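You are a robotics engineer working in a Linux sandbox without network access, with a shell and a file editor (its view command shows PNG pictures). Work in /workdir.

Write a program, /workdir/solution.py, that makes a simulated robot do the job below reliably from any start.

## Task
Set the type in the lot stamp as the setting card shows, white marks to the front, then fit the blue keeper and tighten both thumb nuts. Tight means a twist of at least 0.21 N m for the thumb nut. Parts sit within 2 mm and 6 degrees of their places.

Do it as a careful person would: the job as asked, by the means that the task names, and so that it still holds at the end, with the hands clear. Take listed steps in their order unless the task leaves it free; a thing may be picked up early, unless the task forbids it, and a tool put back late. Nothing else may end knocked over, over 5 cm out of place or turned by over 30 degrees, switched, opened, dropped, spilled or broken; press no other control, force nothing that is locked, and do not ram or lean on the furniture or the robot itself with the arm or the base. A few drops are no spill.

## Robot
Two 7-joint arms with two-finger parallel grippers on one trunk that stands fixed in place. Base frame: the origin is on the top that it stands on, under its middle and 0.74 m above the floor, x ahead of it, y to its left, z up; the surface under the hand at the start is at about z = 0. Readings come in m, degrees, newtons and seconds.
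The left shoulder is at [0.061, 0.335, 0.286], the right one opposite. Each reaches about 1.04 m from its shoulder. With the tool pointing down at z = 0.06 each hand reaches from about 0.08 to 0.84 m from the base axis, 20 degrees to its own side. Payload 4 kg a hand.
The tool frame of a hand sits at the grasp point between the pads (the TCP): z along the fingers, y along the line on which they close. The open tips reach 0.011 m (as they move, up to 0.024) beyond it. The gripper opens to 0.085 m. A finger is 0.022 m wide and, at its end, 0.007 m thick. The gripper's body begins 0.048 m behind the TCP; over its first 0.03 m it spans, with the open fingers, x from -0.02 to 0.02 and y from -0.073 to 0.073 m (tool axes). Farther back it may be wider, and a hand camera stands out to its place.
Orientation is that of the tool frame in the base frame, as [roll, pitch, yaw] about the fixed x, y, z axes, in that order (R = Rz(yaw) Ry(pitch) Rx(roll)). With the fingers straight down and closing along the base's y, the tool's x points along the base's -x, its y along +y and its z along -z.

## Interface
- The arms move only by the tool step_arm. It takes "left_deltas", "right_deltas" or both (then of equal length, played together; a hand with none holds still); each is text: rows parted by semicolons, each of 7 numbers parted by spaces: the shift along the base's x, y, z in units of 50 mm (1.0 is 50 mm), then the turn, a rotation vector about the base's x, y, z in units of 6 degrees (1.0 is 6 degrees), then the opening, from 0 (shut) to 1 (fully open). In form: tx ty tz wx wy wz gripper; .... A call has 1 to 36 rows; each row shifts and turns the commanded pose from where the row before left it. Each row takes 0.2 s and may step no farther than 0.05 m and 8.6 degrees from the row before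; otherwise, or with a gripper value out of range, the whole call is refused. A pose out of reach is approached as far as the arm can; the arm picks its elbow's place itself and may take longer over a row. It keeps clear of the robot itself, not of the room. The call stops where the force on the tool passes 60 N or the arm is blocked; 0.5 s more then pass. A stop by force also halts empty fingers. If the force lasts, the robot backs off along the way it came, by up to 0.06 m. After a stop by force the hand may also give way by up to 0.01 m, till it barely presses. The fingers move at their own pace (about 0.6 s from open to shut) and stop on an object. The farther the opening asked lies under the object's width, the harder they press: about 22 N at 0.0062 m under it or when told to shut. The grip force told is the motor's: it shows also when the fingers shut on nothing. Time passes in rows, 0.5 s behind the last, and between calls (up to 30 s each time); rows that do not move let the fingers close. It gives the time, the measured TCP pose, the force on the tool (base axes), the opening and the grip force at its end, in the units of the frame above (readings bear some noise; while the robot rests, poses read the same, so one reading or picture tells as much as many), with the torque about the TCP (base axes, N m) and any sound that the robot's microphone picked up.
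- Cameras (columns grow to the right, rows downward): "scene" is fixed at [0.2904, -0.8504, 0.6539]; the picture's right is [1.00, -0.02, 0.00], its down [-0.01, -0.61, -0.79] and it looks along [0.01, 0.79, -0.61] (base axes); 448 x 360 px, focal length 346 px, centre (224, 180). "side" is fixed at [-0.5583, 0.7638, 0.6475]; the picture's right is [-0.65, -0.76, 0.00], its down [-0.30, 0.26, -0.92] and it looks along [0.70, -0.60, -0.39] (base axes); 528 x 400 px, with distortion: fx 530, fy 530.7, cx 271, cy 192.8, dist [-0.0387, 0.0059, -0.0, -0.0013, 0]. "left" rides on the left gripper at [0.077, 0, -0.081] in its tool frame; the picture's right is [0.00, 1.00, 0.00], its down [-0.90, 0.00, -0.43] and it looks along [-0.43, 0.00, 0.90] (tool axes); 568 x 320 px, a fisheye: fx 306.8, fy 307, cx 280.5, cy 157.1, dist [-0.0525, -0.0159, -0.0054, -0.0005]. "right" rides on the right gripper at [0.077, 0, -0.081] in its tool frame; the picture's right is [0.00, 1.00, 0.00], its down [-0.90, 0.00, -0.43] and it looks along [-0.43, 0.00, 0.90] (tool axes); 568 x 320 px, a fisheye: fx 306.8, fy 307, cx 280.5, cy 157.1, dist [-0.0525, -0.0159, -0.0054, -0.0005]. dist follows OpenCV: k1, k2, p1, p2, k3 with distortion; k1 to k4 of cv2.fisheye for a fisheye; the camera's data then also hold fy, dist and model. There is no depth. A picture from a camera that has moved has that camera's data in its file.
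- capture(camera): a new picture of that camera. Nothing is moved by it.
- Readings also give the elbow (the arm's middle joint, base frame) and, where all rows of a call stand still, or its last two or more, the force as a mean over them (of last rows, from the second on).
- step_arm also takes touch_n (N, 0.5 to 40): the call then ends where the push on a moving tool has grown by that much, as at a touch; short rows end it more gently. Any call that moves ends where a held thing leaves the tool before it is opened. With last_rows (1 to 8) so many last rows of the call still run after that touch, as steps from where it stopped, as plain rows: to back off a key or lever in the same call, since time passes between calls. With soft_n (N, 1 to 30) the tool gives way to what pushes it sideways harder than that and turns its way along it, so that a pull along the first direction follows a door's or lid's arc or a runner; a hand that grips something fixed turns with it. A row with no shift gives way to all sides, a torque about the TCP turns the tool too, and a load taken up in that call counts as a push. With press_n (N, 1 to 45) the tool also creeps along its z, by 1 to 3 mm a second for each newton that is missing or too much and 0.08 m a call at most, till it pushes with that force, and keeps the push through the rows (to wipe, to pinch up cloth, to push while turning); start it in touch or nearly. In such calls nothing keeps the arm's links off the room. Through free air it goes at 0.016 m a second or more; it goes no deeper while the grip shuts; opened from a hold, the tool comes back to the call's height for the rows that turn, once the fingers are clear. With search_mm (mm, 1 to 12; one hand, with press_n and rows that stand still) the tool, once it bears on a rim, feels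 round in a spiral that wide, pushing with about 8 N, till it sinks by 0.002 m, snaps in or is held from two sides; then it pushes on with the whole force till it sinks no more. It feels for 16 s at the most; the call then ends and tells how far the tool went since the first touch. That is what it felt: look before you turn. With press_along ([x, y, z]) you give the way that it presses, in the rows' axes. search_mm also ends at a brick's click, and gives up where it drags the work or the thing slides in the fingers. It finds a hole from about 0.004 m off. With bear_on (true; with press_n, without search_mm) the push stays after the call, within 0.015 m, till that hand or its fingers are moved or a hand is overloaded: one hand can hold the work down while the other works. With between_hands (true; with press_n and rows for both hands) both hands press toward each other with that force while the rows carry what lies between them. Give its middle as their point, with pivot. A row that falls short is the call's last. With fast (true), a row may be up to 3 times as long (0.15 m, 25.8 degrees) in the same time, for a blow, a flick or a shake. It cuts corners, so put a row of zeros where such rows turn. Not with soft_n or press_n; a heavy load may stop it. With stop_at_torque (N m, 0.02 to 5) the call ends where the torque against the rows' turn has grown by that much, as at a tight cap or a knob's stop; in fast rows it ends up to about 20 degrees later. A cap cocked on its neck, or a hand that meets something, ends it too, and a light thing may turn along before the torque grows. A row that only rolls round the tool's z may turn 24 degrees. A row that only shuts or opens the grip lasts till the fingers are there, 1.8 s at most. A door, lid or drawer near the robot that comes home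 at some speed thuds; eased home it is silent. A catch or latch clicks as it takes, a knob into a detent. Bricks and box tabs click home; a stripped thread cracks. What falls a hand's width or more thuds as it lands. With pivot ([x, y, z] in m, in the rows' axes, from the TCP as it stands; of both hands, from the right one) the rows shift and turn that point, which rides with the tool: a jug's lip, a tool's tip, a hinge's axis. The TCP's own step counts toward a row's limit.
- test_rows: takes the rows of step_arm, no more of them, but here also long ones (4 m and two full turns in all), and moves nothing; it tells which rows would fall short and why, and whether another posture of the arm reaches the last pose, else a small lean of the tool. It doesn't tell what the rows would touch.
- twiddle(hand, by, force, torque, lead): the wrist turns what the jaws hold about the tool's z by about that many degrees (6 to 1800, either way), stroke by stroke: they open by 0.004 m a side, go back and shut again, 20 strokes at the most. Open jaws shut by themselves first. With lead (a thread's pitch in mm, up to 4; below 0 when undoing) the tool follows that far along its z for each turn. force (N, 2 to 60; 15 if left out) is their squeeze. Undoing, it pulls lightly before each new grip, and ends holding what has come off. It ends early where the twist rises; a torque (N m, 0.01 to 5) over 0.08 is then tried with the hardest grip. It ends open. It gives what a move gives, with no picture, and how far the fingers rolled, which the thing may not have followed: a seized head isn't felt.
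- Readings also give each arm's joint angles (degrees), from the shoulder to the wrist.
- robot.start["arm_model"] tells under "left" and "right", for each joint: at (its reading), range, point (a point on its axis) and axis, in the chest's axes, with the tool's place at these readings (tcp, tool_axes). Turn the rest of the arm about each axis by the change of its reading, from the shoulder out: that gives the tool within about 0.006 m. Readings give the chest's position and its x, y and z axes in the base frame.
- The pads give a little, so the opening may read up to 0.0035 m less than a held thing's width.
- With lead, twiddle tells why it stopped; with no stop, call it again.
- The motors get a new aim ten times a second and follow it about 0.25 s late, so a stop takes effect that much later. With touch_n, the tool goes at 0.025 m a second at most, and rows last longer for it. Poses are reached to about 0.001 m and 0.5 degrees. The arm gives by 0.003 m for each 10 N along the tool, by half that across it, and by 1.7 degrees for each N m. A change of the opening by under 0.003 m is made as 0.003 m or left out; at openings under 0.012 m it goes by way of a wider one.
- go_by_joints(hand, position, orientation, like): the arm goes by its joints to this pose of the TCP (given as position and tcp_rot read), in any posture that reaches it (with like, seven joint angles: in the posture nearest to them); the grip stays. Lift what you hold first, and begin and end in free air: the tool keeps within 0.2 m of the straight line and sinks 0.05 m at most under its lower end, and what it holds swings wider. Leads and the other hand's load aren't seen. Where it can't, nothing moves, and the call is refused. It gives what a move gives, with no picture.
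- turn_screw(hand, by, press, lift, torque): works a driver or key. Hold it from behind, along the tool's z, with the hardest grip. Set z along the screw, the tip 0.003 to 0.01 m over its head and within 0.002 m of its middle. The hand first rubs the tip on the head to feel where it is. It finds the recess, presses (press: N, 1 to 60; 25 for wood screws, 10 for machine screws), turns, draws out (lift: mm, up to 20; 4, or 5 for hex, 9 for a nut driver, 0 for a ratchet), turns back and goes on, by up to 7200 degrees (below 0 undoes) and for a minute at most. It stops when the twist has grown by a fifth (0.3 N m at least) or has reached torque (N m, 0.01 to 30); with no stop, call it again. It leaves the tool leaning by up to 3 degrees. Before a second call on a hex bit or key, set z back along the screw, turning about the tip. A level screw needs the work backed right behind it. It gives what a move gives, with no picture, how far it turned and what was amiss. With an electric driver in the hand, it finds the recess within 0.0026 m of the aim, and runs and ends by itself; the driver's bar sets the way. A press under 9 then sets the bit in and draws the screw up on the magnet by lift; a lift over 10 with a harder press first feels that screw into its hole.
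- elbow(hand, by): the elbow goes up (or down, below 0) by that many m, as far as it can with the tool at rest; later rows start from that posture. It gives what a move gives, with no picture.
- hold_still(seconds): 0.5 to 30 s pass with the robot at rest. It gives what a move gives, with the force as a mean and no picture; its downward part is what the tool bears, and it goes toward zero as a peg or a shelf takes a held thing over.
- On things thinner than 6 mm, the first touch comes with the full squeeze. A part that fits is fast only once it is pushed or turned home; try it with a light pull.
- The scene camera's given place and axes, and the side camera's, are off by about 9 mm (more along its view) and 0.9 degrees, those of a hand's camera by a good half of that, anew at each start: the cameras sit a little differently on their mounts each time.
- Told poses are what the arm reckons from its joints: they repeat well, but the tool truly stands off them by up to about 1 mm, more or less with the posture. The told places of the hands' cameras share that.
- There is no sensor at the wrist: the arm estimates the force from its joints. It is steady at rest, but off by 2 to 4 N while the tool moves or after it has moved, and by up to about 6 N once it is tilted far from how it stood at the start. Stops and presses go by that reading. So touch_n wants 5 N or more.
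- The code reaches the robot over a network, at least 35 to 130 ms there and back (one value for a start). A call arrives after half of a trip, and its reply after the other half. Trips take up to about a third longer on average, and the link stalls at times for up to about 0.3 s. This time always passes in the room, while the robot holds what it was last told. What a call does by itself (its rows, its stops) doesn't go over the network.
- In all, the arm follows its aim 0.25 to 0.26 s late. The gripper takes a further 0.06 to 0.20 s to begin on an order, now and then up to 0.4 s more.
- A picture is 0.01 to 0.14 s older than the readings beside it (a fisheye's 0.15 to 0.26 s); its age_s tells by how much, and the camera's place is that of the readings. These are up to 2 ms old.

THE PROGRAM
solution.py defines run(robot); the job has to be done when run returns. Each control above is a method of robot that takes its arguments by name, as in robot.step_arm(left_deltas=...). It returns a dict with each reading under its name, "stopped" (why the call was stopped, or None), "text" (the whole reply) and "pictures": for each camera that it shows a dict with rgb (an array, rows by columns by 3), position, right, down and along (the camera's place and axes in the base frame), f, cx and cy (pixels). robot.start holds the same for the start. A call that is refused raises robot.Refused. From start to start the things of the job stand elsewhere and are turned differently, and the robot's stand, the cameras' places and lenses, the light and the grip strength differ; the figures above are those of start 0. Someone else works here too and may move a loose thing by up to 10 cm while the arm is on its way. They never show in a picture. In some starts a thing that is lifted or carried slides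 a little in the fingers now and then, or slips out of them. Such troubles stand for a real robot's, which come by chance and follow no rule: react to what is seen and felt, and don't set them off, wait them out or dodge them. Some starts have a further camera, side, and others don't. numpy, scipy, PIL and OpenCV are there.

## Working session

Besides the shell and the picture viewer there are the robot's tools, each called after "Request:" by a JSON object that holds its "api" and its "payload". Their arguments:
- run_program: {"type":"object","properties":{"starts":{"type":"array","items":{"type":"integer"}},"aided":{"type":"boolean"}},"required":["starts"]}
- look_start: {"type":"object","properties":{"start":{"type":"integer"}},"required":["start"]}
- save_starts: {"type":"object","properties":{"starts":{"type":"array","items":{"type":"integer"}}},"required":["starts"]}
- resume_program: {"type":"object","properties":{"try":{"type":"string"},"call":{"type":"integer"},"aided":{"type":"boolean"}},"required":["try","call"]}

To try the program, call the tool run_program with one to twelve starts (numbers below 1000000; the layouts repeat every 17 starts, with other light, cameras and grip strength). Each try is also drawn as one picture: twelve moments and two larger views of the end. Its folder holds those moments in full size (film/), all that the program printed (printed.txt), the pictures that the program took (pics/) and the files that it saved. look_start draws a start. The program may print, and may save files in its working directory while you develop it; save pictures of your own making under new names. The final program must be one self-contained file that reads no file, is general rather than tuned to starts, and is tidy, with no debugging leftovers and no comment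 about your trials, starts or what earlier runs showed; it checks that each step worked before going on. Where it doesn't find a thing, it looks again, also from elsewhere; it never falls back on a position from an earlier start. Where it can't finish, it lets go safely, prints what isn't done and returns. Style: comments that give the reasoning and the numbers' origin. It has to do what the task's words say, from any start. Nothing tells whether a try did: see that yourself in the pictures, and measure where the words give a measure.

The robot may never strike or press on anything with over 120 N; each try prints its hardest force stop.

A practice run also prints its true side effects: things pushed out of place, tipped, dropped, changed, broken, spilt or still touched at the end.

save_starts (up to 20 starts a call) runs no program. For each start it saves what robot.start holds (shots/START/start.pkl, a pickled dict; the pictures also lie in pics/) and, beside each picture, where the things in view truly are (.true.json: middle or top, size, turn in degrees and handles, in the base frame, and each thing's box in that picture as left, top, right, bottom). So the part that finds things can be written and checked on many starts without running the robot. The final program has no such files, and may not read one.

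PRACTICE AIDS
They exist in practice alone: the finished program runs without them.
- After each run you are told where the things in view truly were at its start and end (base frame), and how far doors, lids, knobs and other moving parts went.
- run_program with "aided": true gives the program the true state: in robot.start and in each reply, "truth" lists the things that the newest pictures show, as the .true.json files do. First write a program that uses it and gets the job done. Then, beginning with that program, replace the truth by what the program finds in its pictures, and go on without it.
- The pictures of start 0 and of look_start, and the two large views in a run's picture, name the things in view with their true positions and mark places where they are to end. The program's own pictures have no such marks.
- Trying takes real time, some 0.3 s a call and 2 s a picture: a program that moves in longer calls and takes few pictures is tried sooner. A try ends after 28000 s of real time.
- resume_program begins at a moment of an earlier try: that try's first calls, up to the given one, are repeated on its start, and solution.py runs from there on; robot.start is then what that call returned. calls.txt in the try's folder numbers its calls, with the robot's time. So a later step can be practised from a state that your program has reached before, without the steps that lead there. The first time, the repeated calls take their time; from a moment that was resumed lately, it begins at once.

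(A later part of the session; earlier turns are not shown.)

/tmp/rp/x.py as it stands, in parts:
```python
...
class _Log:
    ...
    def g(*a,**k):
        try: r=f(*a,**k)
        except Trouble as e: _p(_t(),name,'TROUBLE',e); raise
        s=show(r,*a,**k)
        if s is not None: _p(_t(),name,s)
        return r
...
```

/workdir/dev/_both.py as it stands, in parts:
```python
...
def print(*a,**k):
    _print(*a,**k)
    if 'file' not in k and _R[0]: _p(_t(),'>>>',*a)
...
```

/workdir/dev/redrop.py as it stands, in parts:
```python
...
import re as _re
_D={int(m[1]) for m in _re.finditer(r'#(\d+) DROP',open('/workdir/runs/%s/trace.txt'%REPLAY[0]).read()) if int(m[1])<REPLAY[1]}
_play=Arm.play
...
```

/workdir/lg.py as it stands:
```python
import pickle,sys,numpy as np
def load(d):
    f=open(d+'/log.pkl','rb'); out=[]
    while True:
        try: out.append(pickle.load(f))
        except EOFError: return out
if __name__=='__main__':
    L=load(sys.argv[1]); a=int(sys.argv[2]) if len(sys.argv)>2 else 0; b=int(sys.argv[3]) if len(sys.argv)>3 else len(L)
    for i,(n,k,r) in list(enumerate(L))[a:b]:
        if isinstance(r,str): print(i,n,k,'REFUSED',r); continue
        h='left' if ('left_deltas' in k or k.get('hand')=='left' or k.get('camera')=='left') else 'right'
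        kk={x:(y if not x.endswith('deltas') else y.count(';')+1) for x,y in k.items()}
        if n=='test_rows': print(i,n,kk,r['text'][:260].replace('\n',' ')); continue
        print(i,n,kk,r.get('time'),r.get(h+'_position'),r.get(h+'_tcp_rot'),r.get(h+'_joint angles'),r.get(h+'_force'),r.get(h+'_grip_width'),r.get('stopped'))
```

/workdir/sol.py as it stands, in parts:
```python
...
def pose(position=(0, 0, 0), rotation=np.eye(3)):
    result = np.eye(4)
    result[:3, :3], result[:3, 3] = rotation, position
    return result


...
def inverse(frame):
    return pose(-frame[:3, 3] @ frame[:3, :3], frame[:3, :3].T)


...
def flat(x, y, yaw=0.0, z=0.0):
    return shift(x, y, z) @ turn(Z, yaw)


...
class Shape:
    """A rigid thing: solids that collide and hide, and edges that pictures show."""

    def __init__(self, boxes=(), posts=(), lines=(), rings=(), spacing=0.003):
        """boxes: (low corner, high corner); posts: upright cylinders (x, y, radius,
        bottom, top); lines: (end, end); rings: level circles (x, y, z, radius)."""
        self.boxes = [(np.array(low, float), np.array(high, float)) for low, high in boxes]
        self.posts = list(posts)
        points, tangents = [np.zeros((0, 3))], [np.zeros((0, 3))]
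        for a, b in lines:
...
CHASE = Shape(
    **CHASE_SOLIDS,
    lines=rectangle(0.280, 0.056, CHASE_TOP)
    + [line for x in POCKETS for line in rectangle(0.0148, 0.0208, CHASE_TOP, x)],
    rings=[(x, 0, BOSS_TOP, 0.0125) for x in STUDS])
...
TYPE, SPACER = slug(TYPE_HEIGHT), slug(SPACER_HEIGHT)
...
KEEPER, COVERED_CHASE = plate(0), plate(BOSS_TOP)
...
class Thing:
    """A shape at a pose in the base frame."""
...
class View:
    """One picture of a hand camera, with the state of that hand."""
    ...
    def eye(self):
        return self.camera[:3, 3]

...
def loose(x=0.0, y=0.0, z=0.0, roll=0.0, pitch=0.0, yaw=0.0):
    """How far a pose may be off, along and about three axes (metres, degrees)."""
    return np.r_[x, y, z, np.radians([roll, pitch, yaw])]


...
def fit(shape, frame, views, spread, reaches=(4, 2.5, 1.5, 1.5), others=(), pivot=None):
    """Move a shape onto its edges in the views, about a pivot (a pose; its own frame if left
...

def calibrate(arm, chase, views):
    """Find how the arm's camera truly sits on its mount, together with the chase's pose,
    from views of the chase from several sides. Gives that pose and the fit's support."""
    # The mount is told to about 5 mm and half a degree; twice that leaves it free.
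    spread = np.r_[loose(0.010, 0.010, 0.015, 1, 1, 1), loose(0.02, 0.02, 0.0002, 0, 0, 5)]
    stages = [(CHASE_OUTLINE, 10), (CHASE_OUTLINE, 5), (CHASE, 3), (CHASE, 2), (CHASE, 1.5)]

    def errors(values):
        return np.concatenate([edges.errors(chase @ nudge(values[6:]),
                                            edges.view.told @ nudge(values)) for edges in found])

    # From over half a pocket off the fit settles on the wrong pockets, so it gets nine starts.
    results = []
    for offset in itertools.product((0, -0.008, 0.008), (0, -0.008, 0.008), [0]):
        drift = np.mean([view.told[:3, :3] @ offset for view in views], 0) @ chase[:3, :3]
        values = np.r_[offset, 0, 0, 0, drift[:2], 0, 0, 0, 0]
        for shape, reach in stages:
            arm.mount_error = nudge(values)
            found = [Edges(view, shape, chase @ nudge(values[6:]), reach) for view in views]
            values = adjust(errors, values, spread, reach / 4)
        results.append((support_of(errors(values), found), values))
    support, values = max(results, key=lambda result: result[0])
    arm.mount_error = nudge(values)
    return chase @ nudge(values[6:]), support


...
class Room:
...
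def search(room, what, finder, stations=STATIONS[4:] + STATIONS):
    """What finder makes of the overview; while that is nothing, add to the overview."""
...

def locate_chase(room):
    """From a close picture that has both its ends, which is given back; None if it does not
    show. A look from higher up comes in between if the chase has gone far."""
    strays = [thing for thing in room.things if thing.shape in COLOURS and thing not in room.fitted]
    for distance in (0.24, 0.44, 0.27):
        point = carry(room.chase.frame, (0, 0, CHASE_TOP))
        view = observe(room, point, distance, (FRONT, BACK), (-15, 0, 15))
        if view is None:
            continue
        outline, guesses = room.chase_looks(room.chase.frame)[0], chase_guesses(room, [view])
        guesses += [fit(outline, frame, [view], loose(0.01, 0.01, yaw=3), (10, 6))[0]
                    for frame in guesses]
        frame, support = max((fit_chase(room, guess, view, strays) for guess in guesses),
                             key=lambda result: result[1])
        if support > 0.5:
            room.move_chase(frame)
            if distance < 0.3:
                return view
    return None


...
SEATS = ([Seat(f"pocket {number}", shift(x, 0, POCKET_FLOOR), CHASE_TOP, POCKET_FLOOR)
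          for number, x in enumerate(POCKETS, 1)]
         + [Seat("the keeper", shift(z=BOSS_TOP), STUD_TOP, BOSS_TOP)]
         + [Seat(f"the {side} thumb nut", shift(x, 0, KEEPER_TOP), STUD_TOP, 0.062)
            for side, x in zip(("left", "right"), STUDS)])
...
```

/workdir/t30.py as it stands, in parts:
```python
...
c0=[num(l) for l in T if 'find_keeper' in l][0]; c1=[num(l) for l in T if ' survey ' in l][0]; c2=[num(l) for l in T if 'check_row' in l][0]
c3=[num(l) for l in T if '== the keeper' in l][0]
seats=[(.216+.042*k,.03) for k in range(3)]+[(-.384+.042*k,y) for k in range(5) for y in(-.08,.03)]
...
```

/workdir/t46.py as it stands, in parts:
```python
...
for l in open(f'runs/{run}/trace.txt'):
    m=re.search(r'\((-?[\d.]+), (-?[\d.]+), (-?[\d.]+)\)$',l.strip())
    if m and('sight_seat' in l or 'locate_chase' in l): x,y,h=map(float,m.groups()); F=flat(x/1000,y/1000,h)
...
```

View /workdir/m.png

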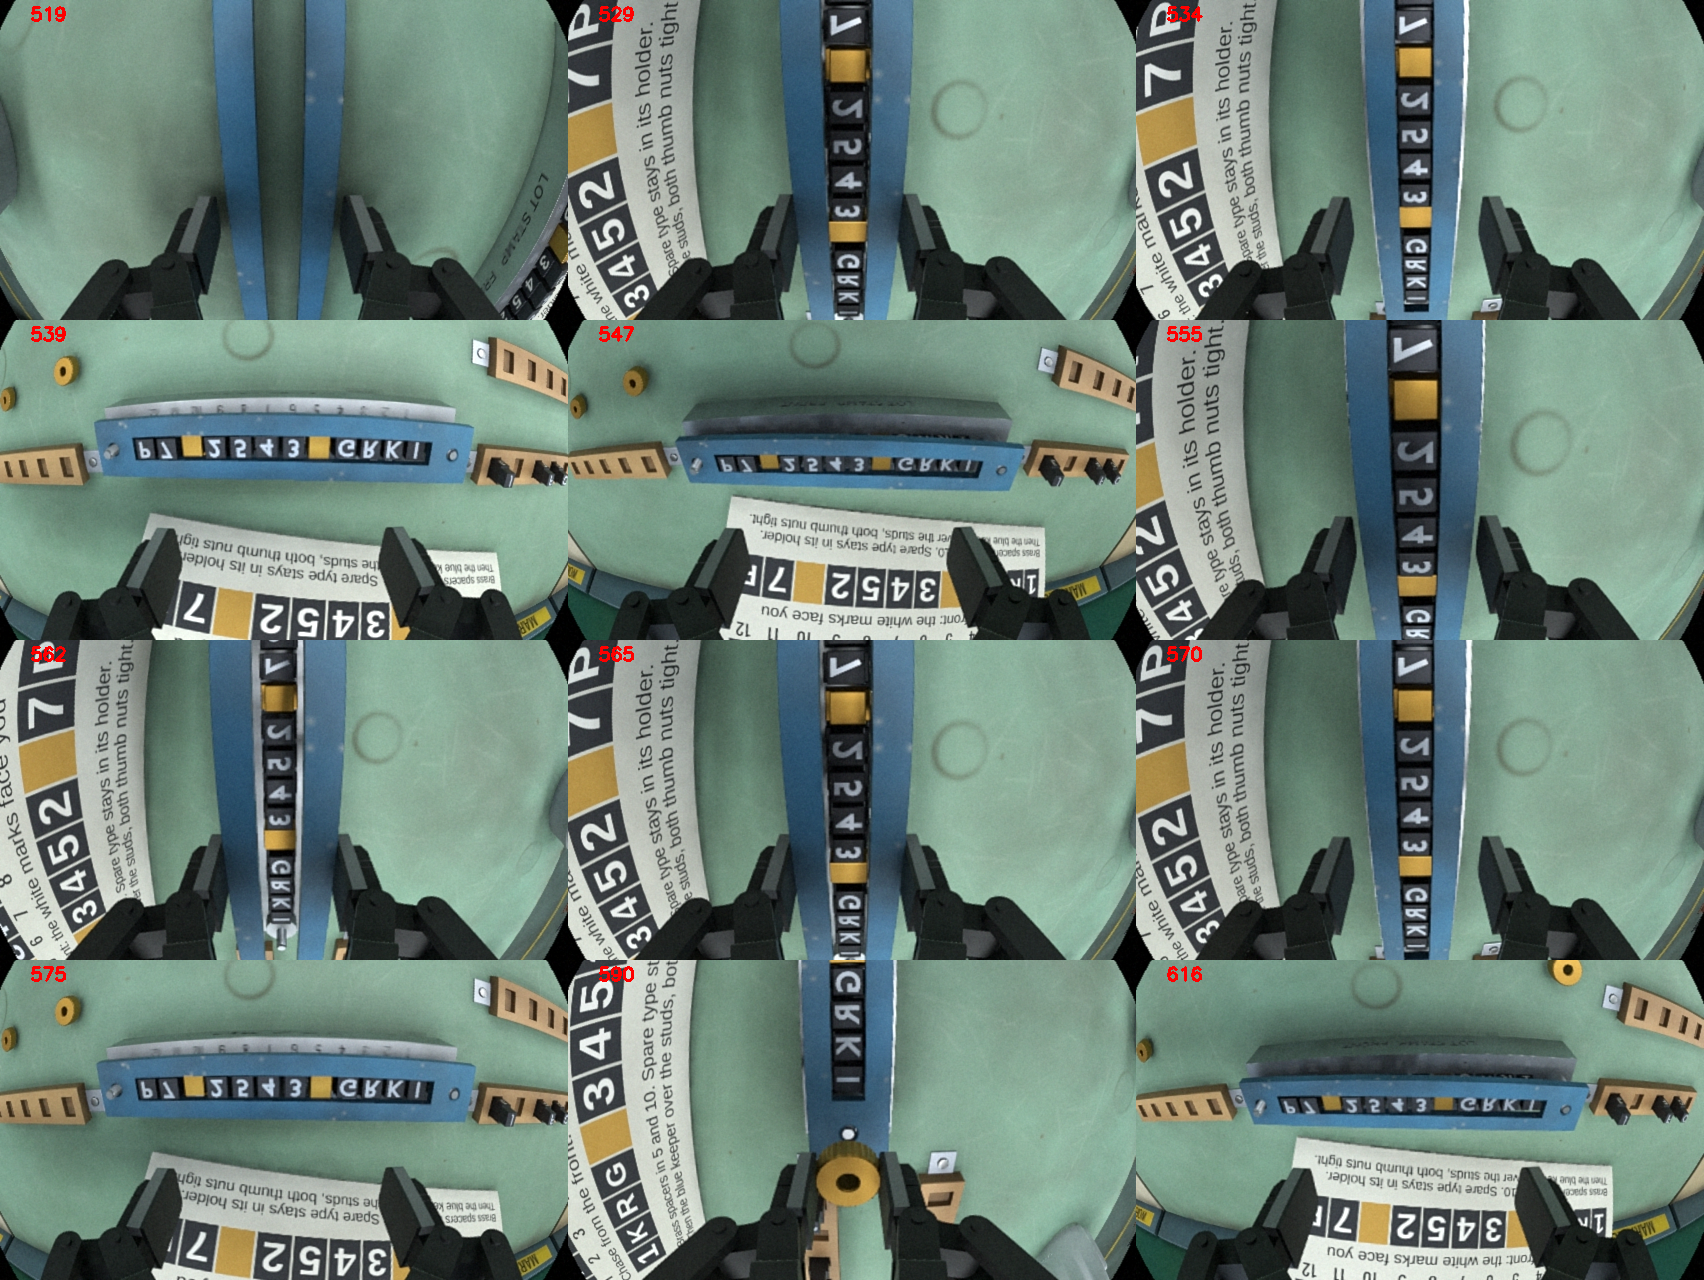

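```bash
cd /workdir; export OMP_NUM_THREADS=1 OPENBLAS_NUM_THREADS=1; cat > k5.py <<'E'
import lg,re,sys,glob,pickle,os
from sol import *
class Rb:
    class Refused(Exception): pass
def cases(d):
    L=lg.load(d); T=open(d+'/trace.txt').read().split('\n'); r=Rb(); r.start=L[0][2]; room=Room(r); arms={a.name:a for a in room.arms}
    num=lambda l:int(re.search(r'#(\d+)',l)[1])
    def view(i):
        h=L[i][1]['camera']; return View(L[i][2]['pictures'][h],arms[h],L[i-1][2][h+'_grip_width'])
    a=[i for i,l in enumerate(T) if '== the keeper' in l][0]; b=[i for i,l in enumerate(T) if '== the left thumb' in l][0]
    ch=[l for l in T[:a] if 'locate_chase' in l][-1]; x,y,w=map(float,re.findall(r'-?[\d.]+',ch[ch.index('('):])); ch=flat(x/1000,y/1000,w)
    ins=[i for i in range(a,b) if ' insert (' in T[i]][0]
    idx=[i for i in range(num(T[ins]),num(T[b])+1) if L[i][0]=='capture']
    for h in {L[i][1]['camera'] for i in idx}:
        n=[num(l) for l in T if 'calibrate '+h in l][-1]; c=[i for i in range(n+1) if L[i][0]=='capture' and L[i][1]['camera']==h][-4:]
        calibrate(arms[h],ch,[view(i) for i in c]); arms[h].mount_doubt=.0012
    return ch,[(i,view(i)) for i in idx]
for d in sys.argv[1:]:
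    ch,vs=cases(d); others=[Thing(CHASE,ch)]+[Thing(SPACER if i in(4,9) else TYPE,ch@s.frame) for i,s in enumerate(SEATS[:12])]
    for i,v in vs:
        k=Thing(KEEPER,ch@SEATS[12].frame); out=[]
        for sp,re_ in((loose(.003,.003,yaw=4),(6,4,2.5,1.5)),(loose(.003,.003,.005,2,2,4),(6,4,2.5,1.5))):
            f,s=fit(KEEPER,k.frame,[v],sp,re_,others,pose(k.middle)); g=inverse(ch)@f
            out.append('sup %.2f xyz %s tilt %s'%(s,(g[:3,3]*1000).round(1),np.degrees(g[2,:2]).round(1)))
        print(d[5:],i,'eye %.2f'%v.eye[2],*out,flush=True)
E
(python3 k5.py runs/070_start15 runs/070_start10 runs/070_start1 runs/070_start5 runs/067_start1701 runs/067_start2004 > d1.txt &  python3 k5.py runs/070_start949004 runs/070_start2 runs/070_start12 runs/070_start9 runs/067_start1716 runs/067_start330097 > d2.txt; wait); cat d1.txt d2.txt
```

```text
070_start15 534 eye 0.19 sup 0.68 xyz [-0.7 -0.5 46. ] tilt [0. 0.] sup 0.96 xyz [ 8.5  0.2 50.7] tilt [-1.8  1.9]
070_start15 539 eye 0.24 sup 0.72 xyz [ 0.2  1.4 46. ] tilt [0. 0.] sup 0.98 xyz [ 0.5 -0.  51.5] tilt [-2.6 -0.2]
070_start15 543 eye 0.24 sup 0.72 xyz [ 0.2  1.4 46. ] tilt [0. 0.] sup 0.98 xyz [ 0.3 -0.1 51.6] tilt [-2.6 -0. ]
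070_start15 547 eye 0.23 sup 0.62 xyz [ 0.9  3.6 46. ] tilt [0. 0.] sup 0.87 xyz [ 3.9  3.4 47.7] tilt [-2.6  1.9]
070_start15 551 eye 0.21 sup 0.66 xyz [ 1.5 -0.6 46. ] tilt [0. 0.] sup 0.92 xyz [10.6 -0.5 51.1] tilt [-1.7 -2.3]
070_start15 555 eye 0.15 sup 0.45 xyz [ 0.   0.2 46. ] tilt [0. 0.] sup 0.95 xyz [-0.1  0.1 51.8] tilt [-3.  1.]
070_start15 562 eye 0.21 sup 0.23 xyz [-2.6  0.5 46. ] tilt [0. 0.] sup 0.47 xyz [ 4.4 -0.6 59.2] tilt [ 2.7 -1.5]
070_start15 565 eye 0.18 sup 0.26 xyz [ 0.  -0.2 46. ] tilt [0. 0.] sup 0.48 xyz [ 0.  -0.4 54.7] tilt [-0.9 -2.3]
070_start15 570 eye 0.18 sup 0.56 xyz [ 0.  -0.2 46. ] tilt [0. 0.] sup 0.99 xyz [-0.1 -0.1 51.2] tilt [-2.5 -1. ]
070_start15 575 eye 0.24 sup 0.74 xyz [-0.2  1.6 46. ] tilt [0. 0.] sup 0.98 xyz [ 0.1  0.1 51.6] tilt [-2.7 -0.1]
070_start10 760 eye 0.19 sup 0.98 xyz [-0.   1.3 46. ] tilt [0. 0.] sup 0.99 xyz [-0.   1.3 45.2] tilt [-0.5  0.2]
070_start10 765 eye 0.25 sup 0.98 xyz [ 0.3  0.2 46. ] tilt [0. 0.] sup 0.99 xyz [ 0.4  0.5 45. ] tilt [-0.1 -0.4]
070_start1 645 eye 0.18 sup 1.00 xyz [-0.  0. 46.] tilt [0. 0.] sup 0.99 xyz [ 0.   0.  45.8] tilt [0.2 0.1]
070_start1 651 eye 0.24 sup 0.99 xyz [-0.7  0.8 46. ] tilt [0. 0.] sup 0.99 xyz [-0.6  0.7 46. ] tilt [-0.1 -0.7]
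070_start1 655 eye 0.24 sup 0.99 xyz [-0.3  0.6 46. ] tilt [0. 0.] sup 0.99 xyz [-0.3  0.5 45.9] tilt [-0. -1.]
070_start1 659 eye 0.23 sup 1.00 xyz [-0.5  0.6 46. ] tilt [0. 0.] sup 1.00 xyz [-0.4  0.7 45.8] tilt [-0.  -0.4]
070_start1 664 eye 0.21 sup 1.00 xyz [-0.3  0.2 46. ] tilt [0. 0.] sup 1.00 xyz [-0.3  0.2 45.8] tilt [-0.1  0.4]
070_start1 668 eye 0.15 sup 0.98 xyz [ 0.   0.1 46. ] tilt [0. 0.] sup 0.96 xyz [ 0.   0.1 45.8] tilt [ 0.1 -0.5]
070_start1 675 eye 0.21 sup 0.30 xyz [-3.4 -1.1 46. ] tilt [0. 0.] sup 0.47 xyz [ 4.5 -0.6 59.8] tilt [ 2.  -1.8]
070_start1 678 eye 0.17 sup 0.31 xyz [ 0.   0.5 46. ] tilt [0. 0.] sup 0.52 xyz [ 0.  -0.7 57.2] tilt [-0.7 -2.4]
070_start1 683 eye 0.18 sup 0.99 xyz [ 0.   0.2 46. ] tilt [0. 0.] sup 0.98 xyz [ 0.   0.2 45.8] tilt [ 0.1 -0.3]
070_start5 523 eye 0.18 sup 0.99 xyz [ 0.   0.2 46. ] tilt [0. 0.] sup 0.99 xyz [-0.   0.2 44.9] tilt [-0.3 -0.5]
070_start5 530 eye 0.24 sup 1.00 xyz [-0.6  0.4 46. ] tilt [0. 0.] sup 0.99 xyz [-0.7  0.6 45.4] tilt [-0.  -0.2]
070_start5 534 eye 0.24 sup 0.99 xyz [-0.5  0.4 46. ] tilt [0. 0.] sup 0.99 xyz [-0.8  0.6 45.4] tilt [ 0.  -0.2]
070_start5 538 eye 0.23 sup 0.97 xyz [-0.6  0.  46. ] tilt [0. 0.] sup 0.97 xyz [-0.6  0.4 45.3] tilt [ 0.  -0.1]
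070_start5 543 eye 0.21 sup 0.99 xyz [ 0.5  0.5 46. ] tilt [0. 0.] sup 0.99 xyz [-0.2  0.6 44.6] tilt [-0.4 -0. ]
070_start5 547 eye 0.15 sup 0.83 xyz [-0.   0.3 46. ] tilt [0. 0.] sup 0.99 xyz [-0.   0.3 44.7] tilt [-0.2 -0.8]
070_start5 554 eye 0.21 sup 0.26 xyz [ 0.2  0.1 46. ] tilt [0. 0.] sup 0.48 xyz [ 4.   0.8 56.2] tilt [3.3 2.7]
070_start5 557 eye 0.17 sup 0.28 xyz [ 0.   0.9 46. ] tilt [0. 0.] sup 0.44 xyz [-0.   1.  50.9] tilt [-1.1  2.9]
070_start5 562 eye 0.18 sup 0.97 xyz [ 0.   0.1 46. ] tilt [0. 0.] sup 1.00 xyz [-0.   0.1 44.6] tilt [-0.3  0.1]
067_start1701 493 eye 0.18 sup 1.00 xyz [-0.  0. 46.] tilt [0. 0.] sup 0.99 xyz [ 0.   0.  45.6] tilt [0.1 0.4]
067_start2004 583 eye 0.18 sup 0.99 xyz [-0.  -0.4 46. ] tilt [0. 0.] sup 1.00 xyz [-0.  -0.3 45.5] tilt [0.  1.1]
070_start949004 614 eye 0.18 sup 0.98 xyz [-0. -1. 46.] tilt [0. 0.] sup 0.99 xyz [-0.  -0.8 45.3] tilt [-0.1  1.4]
070_start949004 619 eye 0.24 sup 0.96 xyz [ 0.6 -0.5 46. ] tilt [0. 0.] sup 0.96 xyz [ 0.8 -0.5 46. ] tilt [-0.1 -0.1]
070_start949004 623 eye 0.24 sup 0.96 xyz [ 0.5 -0.5 46. ] tilt [0. 0.] sup 0.96 xyz [ 0.5 -0.5 45.9] tilt [ 0. -0.]
070_start949004 627 eye 0.23 sup 0.98 xyz [ 0.6 -0.7 46. ] tilt [0. 0.] sup 0.98 xyz [ 0.4 -0.4 45.6] tilt [ 0.1 -0. ]
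070_start949004 631 eye 0.21 sup 0.99 xyz [ 0.7 -0.9 46. ] tilt [0. 0.] sup 1.00 xyz [ 0.2 -0.8 45.4] tilt [-0.1  0.9]
070_start949004 635 eye 0.15 sup 0.97 xyz [-0. -1. 46.] tilt [0. 0.] sup 0.97 xyz [-0.  -1.  45.3] tilt [0.  1.3]
070_start949004 642 eye 0.21 sup 0.23 xyz [ 1.7 -1.7 46. ] tilt [0. 0.] sup 0.27 xyz [ 0.3 -0.7 46.1] tilt [0.7 0.1]
070_start949004 645 eye 0.18 sup 0.17 xyz [-0.  -0.2 46. ] tilt [0. 0.] sup 0.33 xyz [-0.   0.6 47.7] tilt [-0.1  0.1]
070_start949004 650 eye 0.18 sup 0.98 xyz [ 0.  -1.1 46. ] tilt [0. 0.] sup 0.99 xyz [-0.  -1.  45.4] tilt [-0.2  1. ]
070_start2 496 eye 0.18 sup 0.99 xyz [ 0.1 -1.  46. ] tilt [0. 0.] sup 0.98 xyz [-0.2 -0.9 45.6] tilt [0.2 1.1]
070_start2 503 eye 0.24 sup 0.97 xyz [ 0.2 -0.3 46. ] tilt [0. 0.] sup 0.98 xyz [ 0.5 -0.4 45.8] tilt [-0.2 -1.5]
070_start12 704 eye 0.19 sup 0.97 xyz [ 0.   0.6 46. ] tilt [0. 0.] sup 1.00 xyz [-0.   0.7 44.6] tilt [-0.2  0.2]
070_start12 709 eye 0.24 sup 0.97 xyz [-0.8  0.5 46. ] tilt [0. 0.] sup 0.96 xyz [-0.8  0.7 45.2] tilt [-0.2 -0.4]
070_start9 634 eye 0.17 sup 1.00 xyz [-0.   0.5 46. ] tilt [0. 0.] sup 1.00 xyz [ 0.   0.5 45.5] tilt [0.4 0.2]
070_start9 639 eye 0.23 sup 1.00 xyz [ 0.4  0.6 46. ] tilt [0. 0.] sup 0.99 xyz [ 0.7  0.5 45.8] tilt [-0.2 -0.9]
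067_start1716 465 eye 0.16 sup 0.99 xyz [-0.9 -0.6 46. ] tilt [0. 0.] sup 1.00 xyz [-1.5 -0.5 45.7] tilt [-0.1  1.1]
067_start330097 449 eye 0.19 sup 0.96 xyz [-0.  -0.1 46. ] tilt [0. 0.] sup 0.98 xyz [-0.  -0.  44.9] tilt [-0.1  0.5]
```

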